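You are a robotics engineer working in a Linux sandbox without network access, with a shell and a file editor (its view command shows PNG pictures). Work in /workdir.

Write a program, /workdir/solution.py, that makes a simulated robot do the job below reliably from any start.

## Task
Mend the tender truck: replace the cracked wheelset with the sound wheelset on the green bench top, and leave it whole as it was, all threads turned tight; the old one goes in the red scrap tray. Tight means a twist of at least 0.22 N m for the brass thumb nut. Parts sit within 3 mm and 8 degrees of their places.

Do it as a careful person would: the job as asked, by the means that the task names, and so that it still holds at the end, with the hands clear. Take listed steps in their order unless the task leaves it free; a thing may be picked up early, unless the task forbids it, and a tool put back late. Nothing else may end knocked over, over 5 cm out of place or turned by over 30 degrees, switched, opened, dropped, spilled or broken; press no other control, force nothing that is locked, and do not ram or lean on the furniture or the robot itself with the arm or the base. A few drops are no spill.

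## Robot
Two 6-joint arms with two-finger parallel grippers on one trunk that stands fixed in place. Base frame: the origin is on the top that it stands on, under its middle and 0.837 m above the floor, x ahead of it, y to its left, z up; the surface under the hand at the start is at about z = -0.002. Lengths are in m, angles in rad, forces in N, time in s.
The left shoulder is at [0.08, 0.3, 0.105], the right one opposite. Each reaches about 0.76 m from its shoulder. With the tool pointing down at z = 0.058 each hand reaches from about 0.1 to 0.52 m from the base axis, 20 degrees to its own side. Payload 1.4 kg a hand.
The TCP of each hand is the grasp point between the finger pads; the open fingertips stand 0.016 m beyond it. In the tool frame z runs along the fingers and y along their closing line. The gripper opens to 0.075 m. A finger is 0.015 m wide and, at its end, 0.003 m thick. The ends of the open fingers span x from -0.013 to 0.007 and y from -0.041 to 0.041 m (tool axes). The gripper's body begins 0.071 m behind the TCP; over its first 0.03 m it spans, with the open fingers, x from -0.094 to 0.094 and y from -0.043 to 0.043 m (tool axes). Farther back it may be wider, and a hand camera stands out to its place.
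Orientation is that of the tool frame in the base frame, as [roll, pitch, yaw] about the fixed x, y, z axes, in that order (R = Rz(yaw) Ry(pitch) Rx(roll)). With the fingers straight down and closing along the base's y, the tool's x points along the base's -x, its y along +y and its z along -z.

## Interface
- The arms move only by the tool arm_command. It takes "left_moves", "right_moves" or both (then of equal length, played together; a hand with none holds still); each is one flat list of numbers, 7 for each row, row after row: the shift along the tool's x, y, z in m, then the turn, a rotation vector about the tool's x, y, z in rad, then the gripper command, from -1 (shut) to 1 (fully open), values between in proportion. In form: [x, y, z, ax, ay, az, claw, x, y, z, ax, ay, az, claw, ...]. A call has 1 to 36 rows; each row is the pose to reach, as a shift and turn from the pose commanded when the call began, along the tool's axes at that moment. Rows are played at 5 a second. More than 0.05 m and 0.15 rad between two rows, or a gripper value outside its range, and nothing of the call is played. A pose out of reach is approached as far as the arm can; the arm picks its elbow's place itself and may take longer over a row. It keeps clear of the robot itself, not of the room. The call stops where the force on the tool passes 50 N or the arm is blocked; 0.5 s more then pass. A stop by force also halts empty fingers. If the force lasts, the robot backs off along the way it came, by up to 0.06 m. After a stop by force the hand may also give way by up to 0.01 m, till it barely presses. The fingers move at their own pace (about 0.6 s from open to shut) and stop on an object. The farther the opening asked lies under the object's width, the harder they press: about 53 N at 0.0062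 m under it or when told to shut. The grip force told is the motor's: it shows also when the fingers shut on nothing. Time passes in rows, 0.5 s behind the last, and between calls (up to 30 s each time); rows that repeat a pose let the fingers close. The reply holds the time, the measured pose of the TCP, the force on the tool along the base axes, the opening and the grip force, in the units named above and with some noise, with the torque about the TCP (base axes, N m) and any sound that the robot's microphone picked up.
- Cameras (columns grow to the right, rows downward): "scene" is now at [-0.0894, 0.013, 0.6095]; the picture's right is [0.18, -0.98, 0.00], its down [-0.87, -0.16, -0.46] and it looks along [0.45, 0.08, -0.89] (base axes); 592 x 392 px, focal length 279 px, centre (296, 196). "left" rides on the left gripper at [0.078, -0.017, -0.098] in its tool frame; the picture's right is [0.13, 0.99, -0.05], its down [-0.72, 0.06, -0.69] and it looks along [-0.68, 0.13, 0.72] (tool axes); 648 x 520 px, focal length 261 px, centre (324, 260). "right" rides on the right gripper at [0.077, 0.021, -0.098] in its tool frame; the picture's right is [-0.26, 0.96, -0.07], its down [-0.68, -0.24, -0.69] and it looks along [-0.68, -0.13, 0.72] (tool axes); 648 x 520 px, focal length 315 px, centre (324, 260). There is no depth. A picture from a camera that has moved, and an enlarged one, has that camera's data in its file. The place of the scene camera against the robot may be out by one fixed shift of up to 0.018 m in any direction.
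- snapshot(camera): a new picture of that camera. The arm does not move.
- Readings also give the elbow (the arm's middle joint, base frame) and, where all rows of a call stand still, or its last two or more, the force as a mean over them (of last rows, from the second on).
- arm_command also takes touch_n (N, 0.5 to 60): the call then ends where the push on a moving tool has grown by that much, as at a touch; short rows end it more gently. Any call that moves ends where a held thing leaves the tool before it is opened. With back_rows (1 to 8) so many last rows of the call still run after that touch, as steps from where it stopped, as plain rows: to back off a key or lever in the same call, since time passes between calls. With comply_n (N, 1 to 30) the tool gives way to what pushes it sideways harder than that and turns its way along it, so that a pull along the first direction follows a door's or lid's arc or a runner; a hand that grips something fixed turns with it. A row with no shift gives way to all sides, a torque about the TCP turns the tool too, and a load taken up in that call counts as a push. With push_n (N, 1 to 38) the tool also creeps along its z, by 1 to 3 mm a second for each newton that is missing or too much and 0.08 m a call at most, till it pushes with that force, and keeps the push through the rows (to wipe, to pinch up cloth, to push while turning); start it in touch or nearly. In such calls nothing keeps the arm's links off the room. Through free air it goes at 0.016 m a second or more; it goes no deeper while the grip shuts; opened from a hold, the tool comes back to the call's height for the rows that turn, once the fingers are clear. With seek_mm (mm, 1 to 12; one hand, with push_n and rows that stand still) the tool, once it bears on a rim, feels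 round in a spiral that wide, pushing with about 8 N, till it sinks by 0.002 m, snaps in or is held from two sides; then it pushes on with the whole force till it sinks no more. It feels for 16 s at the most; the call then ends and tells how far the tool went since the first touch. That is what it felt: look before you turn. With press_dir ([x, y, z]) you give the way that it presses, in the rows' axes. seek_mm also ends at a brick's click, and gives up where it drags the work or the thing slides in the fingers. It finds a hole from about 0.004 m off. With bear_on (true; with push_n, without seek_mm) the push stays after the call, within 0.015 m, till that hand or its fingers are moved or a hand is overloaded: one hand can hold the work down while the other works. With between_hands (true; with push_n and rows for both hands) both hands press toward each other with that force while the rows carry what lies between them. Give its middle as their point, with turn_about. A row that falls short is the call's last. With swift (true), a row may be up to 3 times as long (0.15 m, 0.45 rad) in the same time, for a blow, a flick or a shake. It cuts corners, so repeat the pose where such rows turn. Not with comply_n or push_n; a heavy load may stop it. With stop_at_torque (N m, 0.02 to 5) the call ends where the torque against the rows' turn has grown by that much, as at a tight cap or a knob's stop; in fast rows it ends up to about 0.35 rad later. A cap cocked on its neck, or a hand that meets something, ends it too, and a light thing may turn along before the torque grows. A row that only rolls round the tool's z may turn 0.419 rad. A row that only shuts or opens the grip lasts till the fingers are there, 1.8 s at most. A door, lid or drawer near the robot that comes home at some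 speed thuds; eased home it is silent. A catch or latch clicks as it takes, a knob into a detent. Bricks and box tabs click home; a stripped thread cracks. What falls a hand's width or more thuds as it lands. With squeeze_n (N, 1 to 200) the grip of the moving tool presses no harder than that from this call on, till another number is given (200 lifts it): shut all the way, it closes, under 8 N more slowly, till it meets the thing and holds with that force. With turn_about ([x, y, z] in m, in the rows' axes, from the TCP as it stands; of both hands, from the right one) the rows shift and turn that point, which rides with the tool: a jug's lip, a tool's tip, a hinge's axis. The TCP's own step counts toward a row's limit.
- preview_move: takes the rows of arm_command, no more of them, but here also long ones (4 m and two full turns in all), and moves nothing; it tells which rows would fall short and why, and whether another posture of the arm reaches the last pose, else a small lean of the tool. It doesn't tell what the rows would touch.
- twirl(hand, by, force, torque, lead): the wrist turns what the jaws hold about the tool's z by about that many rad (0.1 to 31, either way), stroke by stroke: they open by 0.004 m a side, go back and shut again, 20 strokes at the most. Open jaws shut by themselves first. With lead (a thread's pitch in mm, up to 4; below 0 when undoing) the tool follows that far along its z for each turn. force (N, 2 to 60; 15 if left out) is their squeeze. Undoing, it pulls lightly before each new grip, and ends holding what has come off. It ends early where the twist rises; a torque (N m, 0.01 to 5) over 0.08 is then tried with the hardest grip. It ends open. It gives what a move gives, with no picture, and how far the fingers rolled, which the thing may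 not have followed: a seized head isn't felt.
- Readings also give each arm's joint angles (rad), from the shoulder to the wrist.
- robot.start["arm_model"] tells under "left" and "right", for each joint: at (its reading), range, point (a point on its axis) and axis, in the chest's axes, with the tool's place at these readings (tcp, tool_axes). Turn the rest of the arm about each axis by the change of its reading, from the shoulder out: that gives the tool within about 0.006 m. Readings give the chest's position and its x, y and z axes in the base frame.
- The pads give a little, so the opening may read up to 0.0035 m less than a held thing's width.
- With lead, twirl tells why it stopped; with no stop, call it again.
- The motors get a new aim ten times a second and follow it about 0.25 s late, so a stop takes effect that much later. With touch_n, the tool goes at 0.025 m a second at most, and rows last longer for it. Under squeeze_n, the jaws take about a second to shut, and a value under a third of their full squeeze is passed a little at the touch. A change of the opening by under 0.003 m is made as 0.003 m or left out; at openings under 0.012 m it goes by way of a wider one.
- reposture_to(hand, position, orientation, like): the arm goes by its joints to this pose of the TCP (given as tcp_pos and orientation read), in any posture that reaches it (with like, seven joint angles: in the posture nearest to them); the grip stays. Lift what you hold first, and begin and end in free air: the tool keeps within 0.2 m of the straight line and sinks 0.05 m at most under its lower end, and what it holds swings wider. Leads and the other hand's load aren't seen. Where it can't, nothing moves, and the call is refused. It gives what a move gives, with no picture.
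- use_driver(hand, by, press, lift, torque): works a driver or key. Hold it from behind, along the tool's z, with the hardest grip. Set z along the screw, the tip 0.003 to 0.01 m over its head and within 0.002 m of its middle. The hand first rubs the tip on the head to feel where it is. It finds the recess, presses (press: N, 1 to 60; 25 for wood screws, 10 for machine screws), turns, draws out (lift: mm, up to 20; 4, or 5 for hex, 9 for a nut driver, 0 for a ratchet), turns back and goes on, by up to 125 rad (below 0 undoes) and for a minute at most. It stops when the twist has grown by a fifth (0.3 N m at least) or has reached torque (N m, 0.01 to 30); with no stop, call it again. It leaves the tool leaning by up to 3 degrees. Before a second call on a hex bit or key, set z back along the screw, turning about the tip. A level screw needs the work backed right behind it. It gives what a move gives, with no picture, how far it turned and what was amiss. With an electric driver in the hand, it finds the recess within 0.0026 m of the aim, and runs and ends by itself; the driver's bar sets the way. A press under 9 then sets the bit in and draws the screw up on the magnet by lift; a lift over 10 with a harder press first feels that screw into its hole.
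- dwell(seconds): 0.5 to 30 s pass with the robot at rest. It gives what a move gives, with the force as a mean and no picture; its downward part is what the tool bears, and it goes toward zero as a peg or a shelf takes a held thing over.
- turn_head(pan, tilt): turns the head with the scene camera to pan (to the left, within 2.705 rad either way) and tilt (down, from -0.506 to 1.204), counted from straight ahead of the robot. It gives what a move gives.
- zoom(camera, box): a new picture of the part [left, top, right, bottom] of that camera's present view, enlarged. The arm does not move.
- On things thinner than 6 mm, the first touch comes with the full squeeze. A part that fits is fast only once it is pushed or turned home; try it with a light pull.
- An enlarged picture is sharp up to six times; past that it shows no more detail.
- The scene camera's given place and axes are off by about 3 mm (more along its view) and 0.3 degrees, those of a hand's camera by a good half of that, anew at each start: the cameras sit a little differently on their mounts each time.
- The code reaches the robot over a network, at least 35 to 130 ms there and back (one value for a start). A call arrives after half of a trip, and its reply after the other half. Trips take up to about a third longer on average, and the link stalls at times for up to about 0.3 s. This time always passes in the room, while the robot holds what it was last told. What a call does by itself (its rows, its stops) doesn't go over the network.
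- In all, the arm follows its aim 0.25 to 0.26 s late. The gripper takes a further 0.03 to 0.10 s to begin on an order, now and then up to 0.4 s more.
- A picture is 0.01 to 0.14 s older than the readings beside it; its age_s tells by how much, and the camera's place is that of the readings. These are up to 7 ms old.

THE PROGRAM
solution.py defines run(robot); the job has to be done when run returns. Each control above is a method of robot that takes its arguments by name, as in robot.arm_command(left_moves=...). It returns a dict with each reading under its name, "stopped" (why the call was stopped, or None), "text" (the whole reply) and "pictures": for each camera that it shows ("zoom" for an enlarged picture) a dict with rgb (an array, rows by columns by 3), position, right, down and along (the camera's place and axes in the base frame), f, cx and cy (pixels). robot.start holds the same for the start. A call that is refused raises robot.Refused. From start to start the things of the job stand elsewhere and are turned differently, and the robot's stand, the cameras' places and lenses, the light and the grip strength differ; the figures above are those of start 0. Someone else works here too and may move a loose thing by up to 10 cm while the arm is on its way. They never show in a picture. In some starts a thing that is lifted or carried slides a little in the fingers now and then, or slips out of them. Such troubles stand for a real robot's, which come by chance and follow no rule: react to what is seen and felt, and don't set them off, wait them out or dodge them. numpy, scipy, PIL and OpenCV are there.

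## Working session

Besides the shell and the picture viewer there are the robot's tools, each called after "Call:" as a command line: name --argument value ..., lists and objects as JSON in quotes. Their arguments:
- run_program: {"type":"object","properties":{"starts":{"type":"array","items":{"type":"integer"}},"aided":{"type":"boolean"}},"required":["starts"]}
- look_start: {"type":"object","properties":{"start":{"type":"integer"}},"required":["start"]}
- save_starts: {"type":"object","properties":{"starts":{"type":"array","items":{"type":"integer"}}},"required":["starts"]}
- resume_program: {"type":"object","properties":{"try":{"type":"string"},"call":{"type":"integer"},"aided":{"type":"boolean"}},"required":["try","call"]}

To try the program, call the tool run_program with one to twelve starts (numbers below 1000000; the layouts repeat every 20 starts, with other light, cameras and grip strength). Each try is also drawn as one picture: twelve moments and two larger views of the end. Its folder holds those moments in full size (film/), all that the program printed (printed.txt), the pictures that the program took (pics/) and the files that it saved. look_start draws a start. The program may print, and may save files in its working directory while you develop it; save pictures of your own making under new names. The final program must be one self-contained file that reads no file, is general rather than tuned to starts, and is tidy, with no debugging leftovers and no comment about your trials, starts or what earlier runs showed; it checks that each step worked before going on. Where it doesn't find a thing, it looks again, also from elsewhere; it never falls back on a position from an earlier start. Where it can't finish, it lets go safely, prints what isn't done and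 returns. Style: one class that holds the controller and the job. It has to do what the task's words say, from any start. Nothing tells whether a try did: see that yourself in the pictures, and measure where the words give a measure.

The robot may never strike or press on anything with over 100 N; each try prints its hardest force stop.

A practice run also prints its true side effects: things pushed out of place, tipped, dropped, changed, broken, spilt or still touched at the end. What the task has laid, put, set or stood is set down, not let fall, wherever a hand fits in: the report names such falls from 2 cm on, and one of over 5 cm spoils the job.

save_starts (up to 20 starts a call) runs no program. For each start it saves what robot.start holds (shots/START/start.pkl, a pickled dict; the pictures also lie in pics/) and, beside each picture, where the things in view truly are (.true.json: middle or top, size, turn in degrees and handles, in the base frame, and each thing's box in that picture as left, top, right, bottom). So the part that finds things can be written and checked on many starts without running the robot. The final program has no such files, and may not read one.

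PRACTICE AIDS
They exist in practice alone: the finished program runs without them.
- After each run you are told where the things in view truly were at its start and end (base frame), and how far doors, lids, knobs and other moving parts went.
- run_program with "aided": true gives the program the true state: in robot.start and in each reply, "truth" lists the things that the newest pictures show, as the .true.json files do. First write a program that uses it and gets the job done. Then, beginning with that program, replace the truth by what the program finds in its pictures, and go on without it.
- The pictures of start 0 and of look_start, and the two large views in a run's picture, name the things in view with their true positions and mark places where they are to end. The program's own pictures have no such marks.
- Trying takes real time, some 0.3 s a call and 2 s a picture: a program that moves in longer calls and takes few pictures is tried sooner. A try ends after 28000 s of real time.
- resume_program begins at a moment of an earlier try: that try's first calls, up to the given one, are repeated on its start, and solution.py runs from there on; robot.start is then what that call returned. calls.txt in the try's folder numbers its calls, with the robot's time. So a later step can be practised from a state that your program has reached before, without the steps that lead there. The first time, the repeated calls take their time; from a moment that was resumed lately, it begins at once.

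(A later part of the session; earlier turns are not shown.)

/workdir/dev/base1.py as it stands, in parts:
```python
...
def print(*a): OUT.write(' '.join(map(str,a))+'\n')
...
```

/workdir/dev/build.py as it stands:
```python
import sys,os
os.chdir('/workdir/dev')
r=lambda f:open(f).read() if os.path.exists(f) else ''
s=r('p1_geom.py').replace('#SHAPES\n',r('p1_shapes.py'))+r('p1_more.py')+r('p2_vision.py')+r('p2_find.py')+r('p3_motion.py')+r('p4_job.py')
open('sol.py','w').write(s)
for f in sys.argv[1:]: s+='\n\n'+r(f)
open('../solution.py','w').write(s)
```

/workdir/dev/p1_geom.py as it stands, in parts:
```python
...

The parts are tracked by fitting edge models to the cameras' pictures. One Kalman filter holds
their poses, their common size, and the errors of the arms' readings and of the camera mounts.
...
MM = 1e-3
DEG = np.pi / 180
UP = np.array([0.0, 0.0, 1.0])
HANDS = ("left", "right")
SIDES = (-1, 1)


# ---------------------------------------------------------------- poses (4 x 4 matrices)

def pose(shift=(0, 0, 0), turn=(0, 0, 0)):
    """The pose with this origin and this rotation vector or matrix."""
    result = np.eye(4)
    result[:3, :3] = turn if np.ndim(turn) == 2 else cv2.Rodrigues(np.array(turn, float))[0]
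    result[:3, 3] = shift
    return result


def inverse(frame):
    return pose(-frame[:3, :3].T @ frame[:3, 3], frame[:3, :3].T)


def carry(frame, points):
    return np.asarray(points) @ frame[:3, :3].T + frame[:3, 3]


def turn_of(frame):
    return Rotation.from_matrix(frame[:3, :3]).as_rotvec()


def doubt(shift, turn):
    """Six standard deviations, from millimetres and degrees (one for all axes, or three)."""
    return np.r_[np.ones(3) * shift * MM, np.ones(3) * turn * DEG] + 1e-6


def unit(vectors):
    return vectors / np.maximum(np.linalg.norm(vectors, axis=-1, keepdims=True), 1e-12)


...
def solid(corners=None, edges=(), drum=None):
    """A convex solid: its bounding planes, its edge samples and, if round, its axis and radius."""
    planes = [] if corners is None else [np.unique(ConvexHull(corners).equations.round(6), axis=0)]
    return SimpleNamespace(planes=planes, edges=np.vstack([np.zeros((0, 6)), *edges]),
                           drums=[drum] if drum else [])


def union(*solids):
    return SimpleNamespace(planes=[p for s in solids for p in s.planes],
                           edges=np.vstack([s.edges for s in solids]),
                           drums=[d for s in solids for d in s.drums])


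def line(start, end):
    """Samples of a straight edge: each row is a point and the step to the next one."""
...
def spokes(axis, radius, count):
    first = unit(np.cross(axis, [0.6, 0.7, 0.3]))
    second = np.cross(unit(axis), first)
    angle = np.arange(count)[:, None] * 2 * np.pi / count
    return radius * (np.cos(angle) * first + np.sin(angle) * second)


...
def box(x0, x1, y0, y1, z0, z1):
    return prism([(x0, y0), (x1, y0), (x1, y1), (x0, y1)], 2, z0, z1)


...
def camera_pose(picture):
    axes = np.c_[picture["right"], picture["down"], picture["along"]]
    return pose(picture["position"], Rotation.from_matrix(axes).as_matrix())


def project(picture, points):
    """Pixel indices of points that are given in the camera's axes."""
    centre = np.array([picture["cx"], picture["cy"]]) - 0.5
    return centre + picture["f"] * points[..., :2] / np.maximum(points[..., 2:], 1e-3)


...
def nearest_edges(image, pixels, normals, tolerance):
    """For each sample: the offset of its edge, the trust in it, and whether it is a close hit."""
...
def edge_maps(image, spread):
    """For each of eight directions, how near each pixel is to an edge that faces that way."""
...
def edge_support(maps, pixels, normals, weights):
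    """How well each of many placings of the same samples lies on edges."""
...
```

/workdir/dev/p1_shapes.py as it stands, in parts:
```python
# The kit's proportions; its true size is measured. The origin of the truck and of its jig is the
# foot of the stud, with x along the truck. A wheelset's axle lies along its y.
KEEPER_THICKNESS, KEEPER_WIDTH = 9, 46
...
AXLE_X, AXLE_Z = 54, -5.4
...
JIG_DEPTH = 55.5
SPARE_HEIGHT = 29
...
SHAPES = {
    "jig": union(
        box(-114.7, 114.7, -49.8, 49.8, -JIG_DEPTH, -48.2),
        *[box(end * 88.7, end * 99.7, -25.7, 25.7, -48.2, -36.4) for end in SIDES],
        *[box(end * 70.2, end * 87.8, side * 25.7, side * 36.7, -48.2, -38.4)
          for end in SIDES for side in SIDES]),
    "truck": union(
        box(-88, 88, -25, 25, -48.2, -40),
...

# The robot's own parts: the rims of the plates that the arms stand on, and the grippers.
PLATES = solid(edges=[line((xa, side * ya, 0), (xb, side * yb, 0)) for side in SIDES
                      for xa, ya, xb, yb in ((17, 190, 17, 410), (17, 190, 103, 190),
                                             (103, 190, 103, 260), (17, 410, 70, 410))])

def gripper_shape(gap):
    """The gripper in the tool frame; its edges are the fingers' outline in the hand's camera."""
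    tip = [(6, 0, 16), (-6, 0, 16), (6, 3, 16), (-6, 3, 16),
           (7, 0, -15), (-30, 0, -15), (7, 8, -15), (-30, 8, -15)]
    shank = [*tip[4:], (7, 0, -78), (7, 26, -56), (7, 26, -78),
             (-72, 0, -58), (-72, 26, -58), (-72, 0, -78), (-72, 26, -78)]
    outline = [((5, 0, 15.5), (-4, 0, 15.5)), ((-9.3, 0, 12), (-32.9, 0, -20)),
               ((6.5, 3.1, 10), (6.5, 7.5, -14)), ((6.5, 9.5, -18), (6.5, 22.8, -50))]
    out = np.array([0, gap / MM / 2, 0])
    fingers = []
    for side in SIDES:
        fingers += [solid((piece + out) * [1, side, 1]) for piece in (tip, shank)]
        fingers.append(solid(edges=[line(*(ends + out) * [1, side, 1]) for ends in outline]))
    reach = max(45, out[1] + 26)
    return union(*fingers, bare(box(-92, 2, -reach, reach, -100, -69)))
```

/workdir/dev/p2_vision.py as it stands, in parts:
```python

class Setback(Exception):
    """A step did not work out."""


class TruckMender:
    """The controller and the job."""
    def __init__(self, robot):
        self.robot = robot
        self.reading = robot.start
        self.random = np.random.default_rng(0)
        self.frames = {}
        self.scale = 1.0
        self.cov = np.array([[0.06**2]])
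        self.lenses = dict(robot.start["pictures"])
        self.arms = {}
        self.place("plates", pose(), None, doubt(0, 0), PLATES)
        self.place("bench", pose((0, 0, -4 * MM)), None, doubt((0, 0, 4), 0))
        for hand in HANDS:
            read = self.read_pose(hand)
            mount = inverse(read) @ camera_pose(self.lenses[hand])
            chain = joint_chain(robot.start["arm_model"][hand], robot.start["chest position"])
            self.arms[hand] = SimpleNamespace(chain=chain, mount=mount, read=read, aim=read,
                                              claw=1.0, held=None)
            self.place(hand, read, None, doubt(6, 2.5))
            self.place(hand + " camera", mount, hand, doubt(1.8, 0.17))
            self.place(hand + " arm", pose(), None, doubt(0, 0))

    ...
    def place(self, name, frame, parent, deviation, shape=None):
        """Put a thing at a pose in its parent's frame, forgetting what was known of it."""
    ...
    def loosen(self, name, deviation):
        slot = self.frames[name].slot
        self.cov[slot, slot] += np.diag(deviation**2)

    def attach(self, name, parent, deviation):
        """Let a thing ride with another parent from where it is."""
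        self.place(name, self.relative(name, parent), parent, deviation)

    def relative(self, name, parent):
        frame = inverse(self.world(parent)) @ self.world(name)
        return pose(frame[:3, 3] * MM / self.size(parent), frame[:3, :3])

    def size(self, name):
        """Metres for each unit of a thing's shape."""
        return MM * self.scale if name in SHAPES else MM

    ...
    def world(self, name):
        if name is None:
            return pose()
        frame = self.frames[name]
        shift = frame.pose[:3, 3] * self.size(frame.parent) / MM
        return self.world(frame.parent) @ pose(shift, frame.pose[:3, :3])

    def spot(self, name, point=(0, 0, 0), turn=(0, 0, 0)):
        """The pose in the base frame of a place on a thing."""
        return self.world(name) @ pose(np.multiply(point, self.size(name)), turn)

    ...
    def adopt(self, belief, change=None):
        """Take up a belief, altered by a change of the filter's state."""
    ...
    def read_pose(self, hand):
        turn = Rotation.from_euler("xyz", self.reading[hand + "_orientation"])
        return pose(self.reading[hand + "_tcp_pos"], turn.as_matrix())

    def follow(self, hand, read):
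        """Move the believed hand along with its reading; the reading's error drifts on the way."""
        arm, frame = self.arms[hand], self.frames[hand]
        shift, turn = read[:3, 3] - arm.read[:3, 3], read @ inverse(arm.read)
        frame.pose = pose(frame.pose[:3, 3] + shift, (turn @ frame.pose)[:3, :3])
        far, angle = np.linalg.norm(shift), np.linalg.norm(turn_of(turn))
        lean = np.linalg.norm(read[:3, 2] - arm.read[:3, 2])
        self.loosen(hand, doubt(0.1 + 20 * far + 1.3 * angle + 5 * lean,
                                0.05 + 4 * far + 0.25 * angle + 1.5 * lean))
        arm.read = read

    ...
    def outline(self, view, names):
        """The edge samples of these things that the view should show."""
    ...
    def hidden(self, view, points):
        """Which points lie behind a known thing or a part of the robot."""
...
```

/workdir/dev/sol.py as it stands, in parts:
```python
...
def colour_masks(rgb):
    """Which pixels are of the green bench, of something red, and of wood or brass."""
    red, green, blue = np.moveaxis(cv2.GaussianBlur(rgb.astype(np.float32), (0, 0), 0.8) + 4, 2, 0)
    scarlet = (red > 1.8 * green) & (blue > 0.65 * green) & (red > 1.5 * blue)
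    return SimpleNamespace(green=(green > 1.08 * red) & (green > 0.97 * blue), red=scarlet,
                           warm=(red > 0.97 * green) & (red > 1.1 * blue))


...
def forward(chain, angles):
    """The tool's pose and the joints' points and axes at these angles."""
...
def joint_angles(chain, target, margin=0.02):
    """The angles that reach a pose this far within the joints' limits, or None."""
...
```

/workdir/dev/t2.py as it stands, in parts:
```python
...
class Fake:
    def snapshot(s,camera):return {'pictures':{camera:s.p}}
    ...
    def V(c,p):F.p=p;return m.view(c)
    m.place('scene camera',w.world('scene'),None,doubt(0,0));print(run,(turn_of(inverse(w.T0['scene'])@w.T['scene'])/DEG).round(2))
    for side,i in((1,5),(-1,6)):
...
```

```bash
cd /workdir/dev; df -h /workdir | tail -1; python3 - <<'E'
s=open('p1_shapes.py').read()
a=s.index("# The robot's own");b=s.index('def gripper_shape')
s=s[:a]+'''# The robot's own parts. Of the plates that the arms stand on, the head sees the upper rim of the
# far sides and the foot of the near sides against the bench.
PLATE_RIMS, PLATE_FEET = (
    solid(edges=[line((xa, side * ya, 0), (xb, side * yb, 0))
                 for side in SIDES for xa, ya, xb, yb in edges])
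    for edges in (((102.5, 190, 102.5, 260), (17, 408.6, 70, 408.6)),
                  ((16, 190, 16, 408), (17, 189.3, 102, 189.3))))


'''+s[b:]
open('p1_shapes.py','w').write(s)
s=open('p2_vision.py').read()
s=s.replace("doubt(0, 0), PLATES)","doubt(0, 0), PLATE_RIMS)").replace("doubt((0, 0, 4), 0))","doubt((0, 0, 4), 0), PLATE_FEET)")
s=s.replace('''        self.loosen(hand, doubt(0.1 + 20 * far + 1.3 * angle + 5 * lean,
                                0.05 + 4 * far + 0.25 * angle + 1.5 * lean))''','''        play = min(1, 0.15 + 200 * far + 30 * angle)
        self.loosen(hand, doubt(0.7 * play + 20 * far + 2 * angle + 5 * lean,
                                0.2 * play + 4 * far + 0.3 * angle + 1.5 * lean))''')
s=s.replace('''

class Setback(Exception):
    """A step did not work out."""
''','')
open('p2_vision.py','w').write(s)
s=open('p1_geom.py').read()
s=s.replace('''def unit(''','''def raised(frame, height):
    return pose(height * UP) @ frame


def between(start, end, share):
    turn = pose(turn=share * turn_of(end @ inverse(start))) @ start
    return pose(start[:3, 3] + share * (end - start)[:3, 3], turn[:3, :3])


def grip_pose(tips, heading, tilt=0.0):
    """The tool pose with the fingertips at a point, facing a heading and tilted forward."""
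    upright = pose(tips, heading * UP) @ pose(turn=(0, np.pi - tilt, 0))
    return upright @ pose((0, 0, -FINGERTIP))


def heading_of(frame, axis=0):
    return np.arctan2(frame[1, axis], frame[0, axis])


def unit(''')
s=s.replace('SIDES = (-1, 1)\n','''SIDES = (-1, 1)
FINGERTIP = 0.016
CELL = 0.0025
BENCH_GRID = np.stack(np.meshgrid(np.arange(0, 0.6, CELL), np.arange(-0.6, 0.6, CELL), 0,
                                  indexing="ij"), axis=-1)[:, :, 0]
''')
open('p1_geom.py','w').write(s)
E
cat > p2_find.py <<'E'

    # ------------------------------------------------------------ finding things

    def set_up_head(self):
        """Aim the head at the bench, and place its camera by the robot's own base plates."""
        self.note(self.robot.turn_head(pan=0.0, tilt=1.1))
        self.lenses["scene"] = self.robot.snapshot(camera="scene")["pictures"]["scene"]
        self.place("scene camera", camera_pose(self.lenses["scene"]), None, doubt(11, 0.3))
        views = [self.view("scene", (0.06, side * 0.3, 0), 0.32) for side in SIDES]
        for view in views:
            red, green, blue = np.moveaxis(view.image, 2, 0)
            greenness = cv2.GaussianBlur((green - red) / (green + red + blue + 30), (0, 0), 0.7)
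            view.image = np.dstack([600 * greenness.clip(0, np.percentile(greenness, 65))] * 3)
        before = self.belief()
        if min(self.fit(views, ["plates", "bench"]).values()) < 0.5:
            self.adopt(before)

    def bench_height(self):
        return self.world("bench")[2, 3]

    def from_above(self, view, height):
        """The colour masks of a view, laid on the bench grid at this height over the bench."""
        points = BENCH_GRID + (self.bench_height() + height) * UP
        pixels = project(view.picture, carry(inverse(self.world(view.eye)), points))
        return colour_masks(cv2.remap(view.image, pixels.astype(np.float32), None, cv2.INTER_LINEAR))

    def find_truck(self):
        """Find the truck in its jig: a wooden oblong on the green that bears out the model."""
        top = self.from_above(self.view("scene"), 0.02)
        offsets = np.stack(np.meshgrid(*[np.arange(-64, 65) * CELL] * 2, indexing="ij"), axis=-1)
        headings, scores = np.arange(-180, 0, 5) * DEG, []
        for heading in headings:
            beyond = (np.abs(offsets @ pose(turn=heading * UP)[:2, :2]) - (0.115, 0.055)).max(2)
            inner, ring = beyond < 0, (beyond > 0.005) & (beyond < 0.025)
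            scores.append(cv2.filter2D(np.float32(top.warm & ~top.red), -1, inner / inner.sum())
                          + cv2.filter2D(np.float32(top.green), -1, 0.6 * ring / ring.sum()))
        best, headings = np.max(scores, axis=0), headings[np.argmax(scores, axis=0)]
        before = self.belief()
        for _ in range(5):
            cell = np.unravel_index(best.argmax(), best.shape)
            best[np.linalg.norm(BENCH_GRID - BENCH_GRID[cell], axis=2) < 0.02] = 0
            self.place("jig", pose(BENCH_GRID[cell], headings[cell] * UP), "bench",
                       doubt((8, 8, 0.3), (0, 0, 3)))
            self.place("truck", pose(JIG_DEPTH * MM * UP), "jig", doubt((0.3, 0.4, 0.1), (0, 0, 0.2)))
            for name, seat in self.seats.items():
                self.place(name, pose(np.multiply(seat, MM)), "truck", SEAT_PLAY[name])
            close = self.view("scene", self.spot("truck", (0, 0, -20))[:3, 3], 0.3)
            shares = self.fit([close], ["jig", "truck", *self.seats])
            if min(shares["jig"], shares["keeper"]) > 0.7:
                return self.pick_out_cracked(close)
            self.adopt(before)
        return False

    def redness(self, view, name):
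        """The share of a wheelset's visible treads that is painted red."""
        rim = spokes(np.array([0, 1, 0]), 22.5, 40)
        treads = np.vstack([rim + (0, side * 37, 0) for side in SIDES])
        return self.colour_share(view, carry(self.world(name), treads * self.size(name)), "red")

    def colour_share(self, view, points, colour):
        points = points[~self.hidden(view, points)]
        pixels = project(view.picture, carry(inverse(self.world(view.eye)), points))
        mask = getattr(colour_masks(view.image), colour)
        pixels = np.round(pixels).astype(int)
        pixels = pixels[((pixels >= 0) & (pixels < mask.shape[::-1])).all(1)]
        return mask[pixels[:, 1], pixels[:, 0]].sum() / max(len(pixels), 1)

    def pick_out_cracked(self, view):
        """The cracked wheelset is the one with red bands."""
        lead = self.redness(view, "cracked") - self.redness(view, "sound")
        if lead < 0:
            for table in (self.frames, self.seats):
                table["cracked"], table["sound"] = table["sound"], table["cracked"]
        return abs(lead) > 0.1

    def find_tray(self):
        """The middle of the red tray's floor, or None."""
        red = np.uint8(self.from_above(self.view("scene"), 0.022).red)
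        red = cv2.morphologyEx(red, cv2.MORPH_OPEN, np.ones((5, 5), np.uint8))
        patches = cv2.findContours(red, cv2.RETR_EXTERNAL, cv2.CHAIN_APPROX_SIMPLE)[0]
        patch = max(patches, key=cv2.contourArea, default=None)
        if patch is None or cv2.contourArea(patch) * CELL**2 < 0.01:
            return None
        column, row = cv2.minAreaRect(patch)[0]
        return BENCH_GRID[round(row), round(column)] + (self.bench_height() + 0.004) * UP

    def loose_things(self, near):
        """The middles of the wooden or brass things on the green, nearest first."""
        top = self.from_above(self.view("scene"), 0.02)
        count, labels, stats, _ = cv2.connectedComponentsWithStats(np.uint8(top.warm))
        middles = []
        for label in range(1, count):
            blob = labels == label
            ring = (cv2.dilate(np.uint8(blob), np.ones((7, 7), np.uint8)) > 0) & ~blob
            if 2e-4 < stats[label, 4] * CELL**2 < 0.02 and top.green[ring].mean() > 0.25:
                middles.append(BENCH_GRID[blob].mean(0) + (self.bench_height() + 0.02) * UP)
        return sorted(middles, key=lambda middle: np.linalg.norm(middle - near))

    def hunt(self, name, middle):
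        """Look for a part that lies near a point; tell how well the best place for it fits."""
        view = self.view("scene", middle, 0.26)
        maps = edge_maps(view.image, 2.5)
        rows, columns = np.nonzero(colour_masks(view.image).warm[::4, ::4])
        if not len(rows):
            return 0.0
        camera = self.world(view.eye)
        centres = 4.0 * np.c_[columns, rows]
        rays = np.c_[(centres - project(view.picture, UP)) / view.picture["f"], np.ones(len(rows))]
        rays = rays @ camera[:3, :3].T
        guesses = []
        for rest in RESTS[name]:
            level = self.bench_height() + rest[2, 3] * self.scale
            spots = camera[:3, 3] + rays * (level - camera[2, 3]) / rays[:, 2:]
            self.place(name, pose((*middle[:2], level), rest[:3, :3]), None, doubt(0, 0))
            samples = self.outline(view, [name])
            if len(samples.points) < 12:
                continue
            origin = project(view.picture, carry(inverse(camera), self.world(name)[:3, 3]))
            support = edge_support(maps, centres[:, None] + samples.pixels - origin,
                                   samples.normals, samples.weights)
            support[np.linalg.norm((spots - middle)[:, :2], axis=1) > 0.05] = 0
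            guesses.append((support.max(), pose(spots[support.argmax()], rest[:3, :3])))
        before, fits = self.belief(), []
        for _, guess in sorted(guesses, key=lambda g: -g[0])[:3]:
            self.adopt(before)
            self.place(name, inverse(self.world("bench")) @ guess, "bench", REST_PLAY[name])
            fits.append((self.fit([view], [name])[name], self.belief()))
        share, belief = max(fits, key=lambda f: f[0], default=(0.0, before))
        self.adopt(belief)
        return share

    def find(self, name, near):
        """Search the bench for a part, beginning near a point."""
        before = self.belief()
        for middle in self.loose_things(near)[:6]:
            if self.hunt(name, middle) > 0.6:
                return True
            self.adopt(before)
        return False
E
cat >> p1_shapes.py <<'E'

# How the parts can lie on the bench, and how far off that or off their seats they may be.
WHEEL_RESTS = [pose(SPARE_HEIGHT * MM * UP, turn * DEG * UP) @ pose(turn=(tip * DEG, 0, 0))
               for turn in range(0, 180, 8) for tip in (-11, 0, 11)]
RESTS = {"nut": [pose()], "keeper": [pose(turn=turn * DEG * UP) for turn in range(0, 180, 3)],
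         "spare": WHEEL_RESTS, "cracked": WHEEL_RESTS}
REST_PLAY = {"nut": doubt((2, 2, 0.5), (0.3, 0.3, 0)), "keeper": doubt((2, 2, 0.5), (0.3, 0.3, 2)),
             "spare": doubt((3, 3, 1.5), 4), "cracked": doubt((3, 3, 3), 4)}
SEAT_PLAY = {"nut": doubt((0.2, 0.2, 0.7), (0.3, 0.3, 0)), "keeper": doubt(0.2, (0.1, 0.1, 0.4)),
             **dict.fromkeys(("cracked", "sound", "spare"), doubt((0.3, 1, 0.3), (0.3, 0, 0.6)))}

E
python3 - <<'E'
s=open('p1_shapes.py').read()
a=s.index('    "jig": union(');b=s.index('    "truck": union(')
s=s[:a]+'''    "jig": union(
        box(-114.7, 114.7, -49.8, 49.8, 0, 7.3),
        *[box(end * 88.7, end * 99.7, -25.7, 25.7, 7.3, 19.1) for end in SIDES],
        *[box(end * 70.2, end * 87.8, side * 25.7, side * 36.7, 7.3, 17.1)
          for end in SIDES for side in SIDES]),
'''+s[b:]
s=s.replace("The origin of the truck and of its jig is the\n# foot","The origin of the truck is the\n# foot")
open('p1_shapes.py','w').write(s)
s=open('p2_vision.py').read()
s=s.replace('''        self.arms = {}
''','''        self.arms = {}
        self.seats = {"nut": (0, 0, KEEPER_THICKNESS), "keeper": (0, 0, 0),
                      "cracked": (AXLE_X, 0, AXLE_Z), "sound": (-AXLE_X, 0, AXLE_Z)}
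''')
open('p2_vision.py','w').write(s)
E
cat > p3_motion.py <<'E'

    # ------------------------------------------------------------ moving
    # A target is a pose that the hand is truly to have; an aim is one in terms of its readings.

    def note(self, reply):
        self.reading = reply
        for hand in HANDS:
            self.follow(hand, self.read_pose(hand))
        return reply

    def aim_for(self, hand, target):
        true, read = self.world(hand), self.arms[hand].read
        return pose((target + read - true)[:3, 3], (read @ inverse(true) @ target)[:3, :3])

    def reachable(self, hand, aim):
        """The aim, leaned as little as it takes to reach it, and that lean."""
        chain = self.arms[hand].chain
        axis = unit(np.cross(aim[:3, 3] - chain.points[0], UP))
        for lean in np.r_[0:6, 6:20:2, 20:70:4, -5:-30:-5] * DEG:
            leaned = pose(aim[:3, 3], (pose(turn=lean * axis) @ aim)[:3, :3])
            if joint_angles(chain, leaned) is not None:
                return leaned, abs(lean)
        return aim, np.inf

    def play(self, hand, aims, stride=0.03, **options):
        """Move through these aims in straight lines; tell whether the hand went all the way."""
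        arm, rows = self.arms[hand], []
        for start, end in zip([arm.aim, *aims], aims):
            count = 1 + int(max(np.linalg.norm((end - start)[:3, 3]) / stride,
                                np.linalg.norm(turn_of(end @ inverse(start))) / 0.12))
            rows += [between(start, end, (k + 1) / count) for k in range(count)]
        for first in range(0, len(rows), 36):
            batch = rows[first:first + 36]
            steps = [inverse(arm.aim) @ row for row in batch]
            moves = [float(v) for step in steps for v in (*step[:3, 3], *turn_of(step), arm.claw)]
            reply = self.note(self.robot.arm_command(**{hand + "_moves": moves}, **options))
            if reply["stopped"] or "out of reach" in reply["text"]:
                arm.aim = arm.read
                return False
            arm.aim = batch[-1]
        return True

    def glide(self, hand, target, stride=0.012, **options):
        aim = self.reachable(hand, self.aim_for(hand, target))[0]
        return self.play(hand, [aim], stride, **options)

    def travel(self, hand, target, height=0.125):
        """Go up, across with the tool this high over the bench, and down to the target."""
        arm, legs = self.arms[hand], []
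        for aim in (arm.aim, self.aim_for(hand, target)):
            climb = max(0, self.bench_height() + height - aim[2, 3])
            legs.append([self.reachable(hand, raised(aim, rise))[0]
                         for rise in np.linspace(0, climb, 1 + int(np.ceil(climb / 0.02)))])
        start, end = (joint_angles(arm.chain, leg[-1]) for leg in legs)
        if start is None or end is None:
            raise RuntimeError(f"the {hand} hand cannot reach its next place")
        count = 2 + int(np.abs(end - start).max() / 0.1)
        across = [forward(arm.chain, angles)[0] for angles in np.linspace(start, end, count)]
        if not self.play(hand, legs[0][1:] + across[1:-1] + legs[1][::-1]):
            raise RuntimeError(f"the {hand} hand was held up on its way")

    def set_grip(self, hand, gap, **options):
        arm = self.arms[hand]
        arm.claw = float(np.clip(gap / 0.0375 - 1, -1, 1))
        self.play(hand, [arm.aim], **options)
        return self.reading[hand + "_finger_gap"]

    def withdraw(self, hand):
        """Take a hand to its resting place, high up before its shoulder."""
        shoulder = self.arms[hand].chain.points[0]
        self.travel(hand, grip_pose((0.27, 1.06 * shoulder[1], 0.165), 0, 8 * DEG))
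E
cat > dbg.py <<'E'
import pickle, time, traceback, builtins
OUT=open('out.txt','w',buffering=1)
def log(*a): OUT.write(' '.join(map(str,a))+'\n')
def mm(v): return np.round(np.asarray(v)*1e3,1).tolist()
def dg(v): return np.round(np.asarray(v)/DEG,1).tolist()
class Spy:
    def __init__(s,r):
        s.r=r;s.start=r.start;s.Refused=r.Refused;s.n=0;s.m=None;s.tape=[('start',{},s.strip(r.start))];s.truth=r.start.get('truth');s.npic=0
    def strip(s,r): return {**r,'pictures':{c:{k:v for k,v in p.items() if k!='rgb'} for c,p in r.get('pictures',{}).items()}}
    def __getattr__(s,name):
        def f(**k):
            s.n+=1
            try: r=getattr(s.r,name)(**k)
            except s.Refused as e: log(s.n,name,'REFUSED',e);raise
            s.tape.append((name,k,s.strip(r)))
            if r.get('truth'):s.truth=r['truth']
            if r.get('pictures'): s.npic+=1
            h=k.get('hand') or ('left' if 'left_moves' in k else 'right' if 'right_moves' in k else None)
            if h and h+'_tcp_pos' in r:
                extra=[l for l in r['text'].split('\n') if not l.startswith(('left_','right_','chest','head','time','left joints allow','right joints allow'))]
                mv=k.get(h+'_moves');o={a:(np.round(b,3).tolist()) for a,b in k.items() if 'moves' not in a and a!='hand'}
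                want=''
                if mv and s.m: want='n%d aim%s'%(len(mv)//7,mm(carry(s.m.arms[h].aim,mv[-7:-4])))
                log(s.n,'%.0fs'%r['time'],name[:5],h[0],want,o or '','at',mm(r[h+'_tcp_pos']),'F',r[h+'_ft_force'],'Tz',r[h+'_ft_torque'][2],'gap',mm(r[h+'_finger_gap']),r[h+'_gripper_force'],'q',np.round(r[h+'_joint angles'][4:7:2],2).tolist(),r['stopped'] or '',extra or '')
            return r
        return f
class Dbg(TruckMender):
    DRAW=True
    def fit(s,views,names):
        q=super().fit(views,names)
        log('   fit@%d'%s.robot.n,'+'.join(v.camera for v in views),' '.join('%s=%.2f'%x for x in q.items()),'s=%.4f'%s.scale)
        if s.DRAW:
            for i,v in enumerate(views): cv2.imwrite('f%03d_%d%s.jpg'%(s.robot.n,i,v.camera[0]),s.draw(v,names),[1,85])
        return q
    def draw(s,v,names,z=1.5):
        o=s.outline(v,names);im=cv2.resize(v.picture['rgb'][...,::-1],None,fx=z,fy=z,interpolation=cv2.INTER_CUBIC)
        if len(o.points)>1:
            for u,n,a in zip(o.pixels,o.normals,nearest_edges(v.image,o.pixels,o.normals,1)[2]):
                t=n[::-1]*[1,-1]*1.2
                p,q=[tuple(np.round(((u+k*t+.5)*z-.5)*16).astype(int).tolist()) for k in(-1,1)]
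                cv2.line(im,p,q,(255,255,0) if a>0.4 else (255,0,255),1,cv2.LINE_AA,4)
        return im
    def tell(s,*names):
        key={'nut':'thumb nut','keeper':'keeper plate','cracked':'cracked wheelset','spare':'sound wheelset','sound':'sound wheelset','truck':'walnut tender truck'}
        for n in names:
            p=s.spot(n,(0,0,{'nut':7.5,'keeper':4.5,'truck':-14.5}.get(n,0)))[:3,3]
            c=[t for t in s.robot.truth or [] if key[n] in t['name'] and 'centre' in t]
            R=s.relative(n,'truck');line=['   ',n,'in truck',mm(R[:3,3]),dg(turn_of(R))]
            if c:
                t=min(c,key=lambda t:np.linalg.norm(t['centre']-p));line+=['| true',t['centre'],t['yaw'],t['tilt'],'err',mm(p-t['centre'])]
                if n=='truck':line+=['scale %.4f true %.4f'%(s.scale,t['size'][0]/.176),'bench',mm(s.bench_height()),[t['foot_top_z'][0] for t in s.robot.truth if 'leaflet' in t['name']][:1]]
            log(*line)
    def rel(s,n,h):
        R=s.relative(n,h);log('   ',n,'in',h,mm(R[:3,3]),dg(turn_of(R@pose(turn=(0,np.pi,0)))),'hand err',mm((s.world(h)-s.arms[h].read)[:3,3]),dg(turn_of(s.world(h)@inverse(s.arms[h].read))))
def run(robot):
    spy=Spy(robot);t=time.time()
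    try:
        m=spy.m=Dbg(spy);trial(m)
    except Exception: log(traceback.format_exc());print('EXC',traceback.format_exc()[-200:])
    log('real %.0f s'%(time.time()-t));pickle.dump(spy.tape,open('tape.pkl','wb'))
E
cat > x1.py <<'E'
def trial(m):
    for h in HANDS:
        m.withdraw(h)
        m.fit([m.view(h)],[h]);log(mm((m.frames[h+' camera'].pose-m.arms[h].mount)[:3,3]))
    m.set_up_head();log(m.find_truck());m.tell('truck','nut','keeper','cracked')
    log(m.find_tray());log(m.find('spare',m.world('truck')[:3,3]));m.tell('spare')
    p=m.world('nut')[:3,3]
    h=min(HANDS,key=lambda h:np.linalg.norm(p-m.arms[h].chain.points[0]));a=m.arms[h]
    v=p-a.chain.points[0];hd=np.arctan2(v[1],v[0])
    names=['jig','truck',*m.seats]
    T=lambda:grip_pose(m.spot('nut',(0,0,2.5))[:3,3],hd)
    def look():
        m.fit([m.view(h),m.view('scene',p,0.26)],names);m.rel('nut',h);m.tell('nut')
    m.travel(h,raised(T(),0.04));look()
    m.set_grip(h,0.045)
    m.glide(h,raised(T(),0.016));look()
    m.glide(h,T());look();m.tell('truck')
    m.set_grip(h,0,squeeze_n=15);look()
    for i in range(6):
        r=m.note(m.robot.twirl(hand=h,by=-12,force=30,lead=-1.0));a.aim=a.read
        m.loosen('nut',doubt((.3,.3,2),0));look()
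        if r[h+'_gripper_force']>3:break
    a.claw=-1;m.attach('nut',h,doubt(1,2));m.glide(h,raised(m.world(h),0.015));look()
E
python3 build.py dbg.py x1.py
```

```text
/dev/vda        252G  2.0G   80G   3% /
```

Call:
run_program --starts '[1]' --aided true

```text
start 1: the program ran to its end; ended at 68 s after 32 calls; force stops 0; side effects: tt nut is still touched; tt nut was turned back after it was tightened; picture: runs/007_start1/film.png
truly, at the start (base frame, m): sound wheelset middle [0.285, 0.011, 0.046], turned -92.0 degrees; sound wheelset middle [0.177, -0.231, 0.024], turned -71.0 degrees; maple keeper plate middle [0.283, -0.043, 0.055], turned -92.0 degrees; brass thumb nut middle [0.283, -0.043, 0.067], turned -92.0 degrees; cracked wheelset middle [0.281, -0.096, 0.046], turned -92.0 degrees; red scrap tray top [0.294, 0.16, -0.001], turned -93.0 degrees; tender truck leaflet middle [0.499, -0.14, 0.122], turned -93.0 degrees; round smokebox front middle [0.288, -0.427, 0.016], turned -80.0 degrees; red scrap tray middle [0.294, 0.16, 0.008], turned -93.0 degrees; notched wheelset holder middle [0.178, -0.231, 0.012], turned -71.0 degrees; walnut tender truck middle [0.283, -0.043, 0.036], turned -92.0 degrees; brass bell middle [0.161, -0.466, 0.02], turned -92.0 degrees; tall oak dome middle [0.159, -0.517, 0.024], turned -92.0 degrees; long dowel-hole holder middle [0.158, -0.539, 0.003], turned -92.0 degrees; red headlamp middle [0.157, -0.568, 0.019], turned -2.0 degrees; banded locomotive boiler middle [0.284, -0.655, 0.047], turned -92.0 degrees
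truly, at the end (base frame, m): sound wheelset middle [0.285, 0.01, 0.053], turned -92.0 degrees; sound wheelset middle [0.177, -0.231, 0.024], turned -71.0 degrees; maple keeper plate middle [0.283, -0.043, 0.063], turned -92.0 degrees; brass thumb nut middle [0.283, -0.043, 0.075], turned 10.0 degrees; cracked wheelset middle [0.281, -0.097, 0.054], turned -92.0 degrees; red scrap tray top [0.294, 0.16, -0.001], turned -93.0 degrees; walnut tender truck middle [0.283, -0.043, 0.044], turned -92.0 degrees; red scrap tray middle [0.294, 0.16, 0.008], turned -93.0 degrees; tender truck leaflet middle [0.499, -0.14, 0.122], turned -93.0 degrees; notched wheelset holder middle [0.178, -0.231, 0.012], turned -71.0 degrees; round smokebox front middle [0.288, -0.427, 0.016], turned -80.0 degrees; brass bell middle [0.161, -0.466, 0.02], turned -92.0 degrees
```

```bash
cd /workdir; cat runs/007_start1/out.txt | cut -c1-600
```

```text
1 2s arm_c l n8 aim[267.8, 318.0, 180.8]  at [269.0, 317.7, 181.6] F [1.0, 0.1, 1.6] Tz 0.04 gap 75.1 0.1 q [1.44, -0.07]  
   fit@2 left left=0.00 s=1.0000
[0.0, 0.0, 0.0]
3 4s arm_c r n7 aim[267.8, -318.0, 180.8]  at [268.4, -318.5, 180.7] F [1.5, 0.0, 0.8] Tz -0.04 gap 75.1 0.1 q [1.43, -0.08]  
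   fit@4 right right=0.00 s=1.0000
[0.0, 0.0, 0.0]
   fit@8 scene+scene plates=0.98 bench=0.99 s=1.0000
   fit@10 scene jig=0.93 truck=0.60 nut=0.86 keeper=0.94 cracked=0.79 sound=0.81 s=0.9833
True
    truck in truck [0.0, 0.0, 0.0] [0.0, 0.0, 0.0] | true [0.283, -0.043, 0.036] -92.0 0 err [-1.0, 0.4, 4.3] scale 0.9833 true 0.9886 bench 0.0 [-0.005]
    nut in truck [-0.0, -0.0, 8.9] [-0.0, -0.0, -0.0] | true [0.283, -0.043, 0.067] -92.0 0 err [-1.0, 0.4, 3.7]
    keeper in truck [-0.0, -0.0, -0.0] [0.0, -0.0, -0.0] | true [0.283, -0.043, 0.055] -92.0 0 err [-1.0, 0.4, 4.0]
    cracked in truck [54.0, -0.1, -5.4] [0.1, -0.0, 0.0] | true [0.281, -0.096, 0.046] -92.0 0 err [-1.1, 0.3, 3.3]
[0.2875     0.1575     0.00402069]
   fit@13 scene spare=0.74 s=0.9832
   fit@13 scene spare=0.63 s=0.9832
   fit@13 scene spare=0.46 s=0.9834
True
    spare in truck [194.2, -99.6, -27.3] [-0.1, 0.7, -158.8] | true [0.177, -0.231, 0.024] -71.0 11 err [-0.2, 1.3, 3.7]
14 15s arm_c r n16 aim[281.9, -42.6, 121.8]  at [280.1, -43.8, 123.0] F [1.4, 1.8, 1.2] Tz 0.0 gap 75.1 0.1 q [1.4, 0.0]  
   fit@16 right+scene jig=0.93 truck=0.60 nut=0.77 keeper=0.90 cracked=0.76 sound=0.75 s=0.9825
    nut in right [-9.0, 8.7, 60.6] [-3.3, 0.2, 139.1] hand err [2.8, -8.7, 1.3] [-2.7, 0.8, -2.2]
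    nut in truck [-0.0, -0.0, 8.9] [-0.0, -0.0, -0.0] | true [0.283, -0.043, 0.067] -92.0 0 err [-1.2, 0.4, 3.7]
17 16s arm_c r n1 aim[281.9, -42.6, 121.8]  at [280.4, -43.8, 122.9] F [-0.6, 0.5, -0.4] Tz 0.02 gap 44.9 0.0 q [1.4, 0.0]  
18 18s arm_c r n3 aim[279.0, -34.0, 96.5]  at [279.8, -35.1, 96.8] F [2.7, 2.9, 1.8] Tz -0.05 gap 44.9 0.1 q [1.26, -0.02]  
   fit@20 right+scene jig=0.92 truck=0.61 nut=0.80 keeper=0.89 cracked=0.75 sound=0.75 s=0.9821
    nut in right [-1.5, 2.5, 34.2] [-0.6, -0.0, 141.1] hand err [2.8, -9.9, 0.7] [-2.8, 0.9, -2.3]
    nut in truck [-0.0, -0.0, 8.9] [-0.0, -0.1, -0.0] | true [0.283, -0.043, 0.067] -92.0 0 err [-1.3, 0.4, 3.7]
21 20s arm_c r n2 aim[278.9, -32.8, 81.1]  at [280.4, -33.8, 83.4] F [2.6, 3.0, 1.5] Tz -0.04 gap 44.9 0.0 q [1.21, -0.02]  
   fit@23 right+scene jig=0.90 truck=0.59 nut=0.82 keeper=0.88 cracked=0.74 sound=0.74 s=0.9818
    nut in right [-0.2, 1.9, 21.2] [-0.0, 0.2, 141.2] hand err [2.8, -10.0, 1.4] [-2.7, 0.9, -2.2]
    nut in truck [-0.0, -0.0, 8.9] [-0.1, -0.1, -0.0] | true [0.283, -0.043, 0.067] -92.0 0 err [-1.3, 0.4, 3.7]
    truck in truck [0.0, 0.0, 0.0] [0.0, 0.0, 0.0] | true [0.283, -0.043, 0.036] -92.0 0 err [-1.3, 0.3, 4.3] scale 0.9818 true 0.9886 bench 0.1 [-0.005]
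24 23s arm_c r n1 aim[278.9, -32.8, 81.1] {'squeeze_n': 15} at [279.5, -34.0, 81.0] F [2.0, 1.8, -0.4] Tz 0.0 gap 24.9 13.5 q [1.19, -0.02]  
   fit@26 right+scene jig=0.85 truck=0.57 nut=0.79 keeper=0.74 cracked=0.71 sound=0.72 s=0.9817
    nut in right [-1.2, 1.9, 18.7] [0.3, -0.0, 141.3] hand err [3.0, -10.5, 1.3] [-2.5, 1.0, -2.2]
    nut in truck [-0.0, -0.0, 9.0] [-0.1, -0.1, -0.0] | true [0.283, -0.042, 0.067] -92.0 0 err [-1.3, -0.6, 3.8]
27 66s twirl r  {'by': -12, 'force': 30, 'lead': -1.0} at [282.1, -30.1, 83.6] F [0.8, 0.6, -0.5] Tz -0.12 gap 24.6 26.9 q [1.13, -1.94] the arm has no room for the strokes ['fingers rolled: -1.798', 'strokes: 5', 'stopped: the arm has no room for the strokes']
   fit@29 right+scene jig=0.76 truck=0.52 nut=0.63 keeper=0.85 cracked=0.63 sound=0.64 s=0.9817
    nut in right [-1.3, 2.1, 18.8] [0.1, -0.9, -102.5] hand err [0.9, -11.2, -1.4] [-2.5, -0.3, -2.4]
    nut in truck [0.0, -0.1, 9.3] [-0.1, -0.1, -0.0] | true [0.283, -0.042, 0.067] 10.0 0 err [-1.4, -0.6, 4.1]
30 68s arm_c r n2 aim[282.3, -29.8, 99.0]  at [280.6, -30.3, 91.4] F [-3.2, -4.8, -6.5] Tz 0.03 gap 24.9 16.4 q [1.18, -1.94]  
   fit@32 right+scene jig=0.72 truck=0.51 nut=0.75 keeper=0.33 cracked=0.28 sound=0.29 s=0.9818
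    nut in right [-1.4, 2.1, 19.0] [-1.3, 0.3, -102.5] hand err [1.5, -11.2, -2.4] [-2.4, -0.7, -2.2]
    nut in truck [0.5, -1.0, 15.9] [1.3, -1.0, 0.6] | true [0.283, -0.043, 0.075] 10.0 1 err [-2.5, 0.1, 2.7]
real 80 s
```

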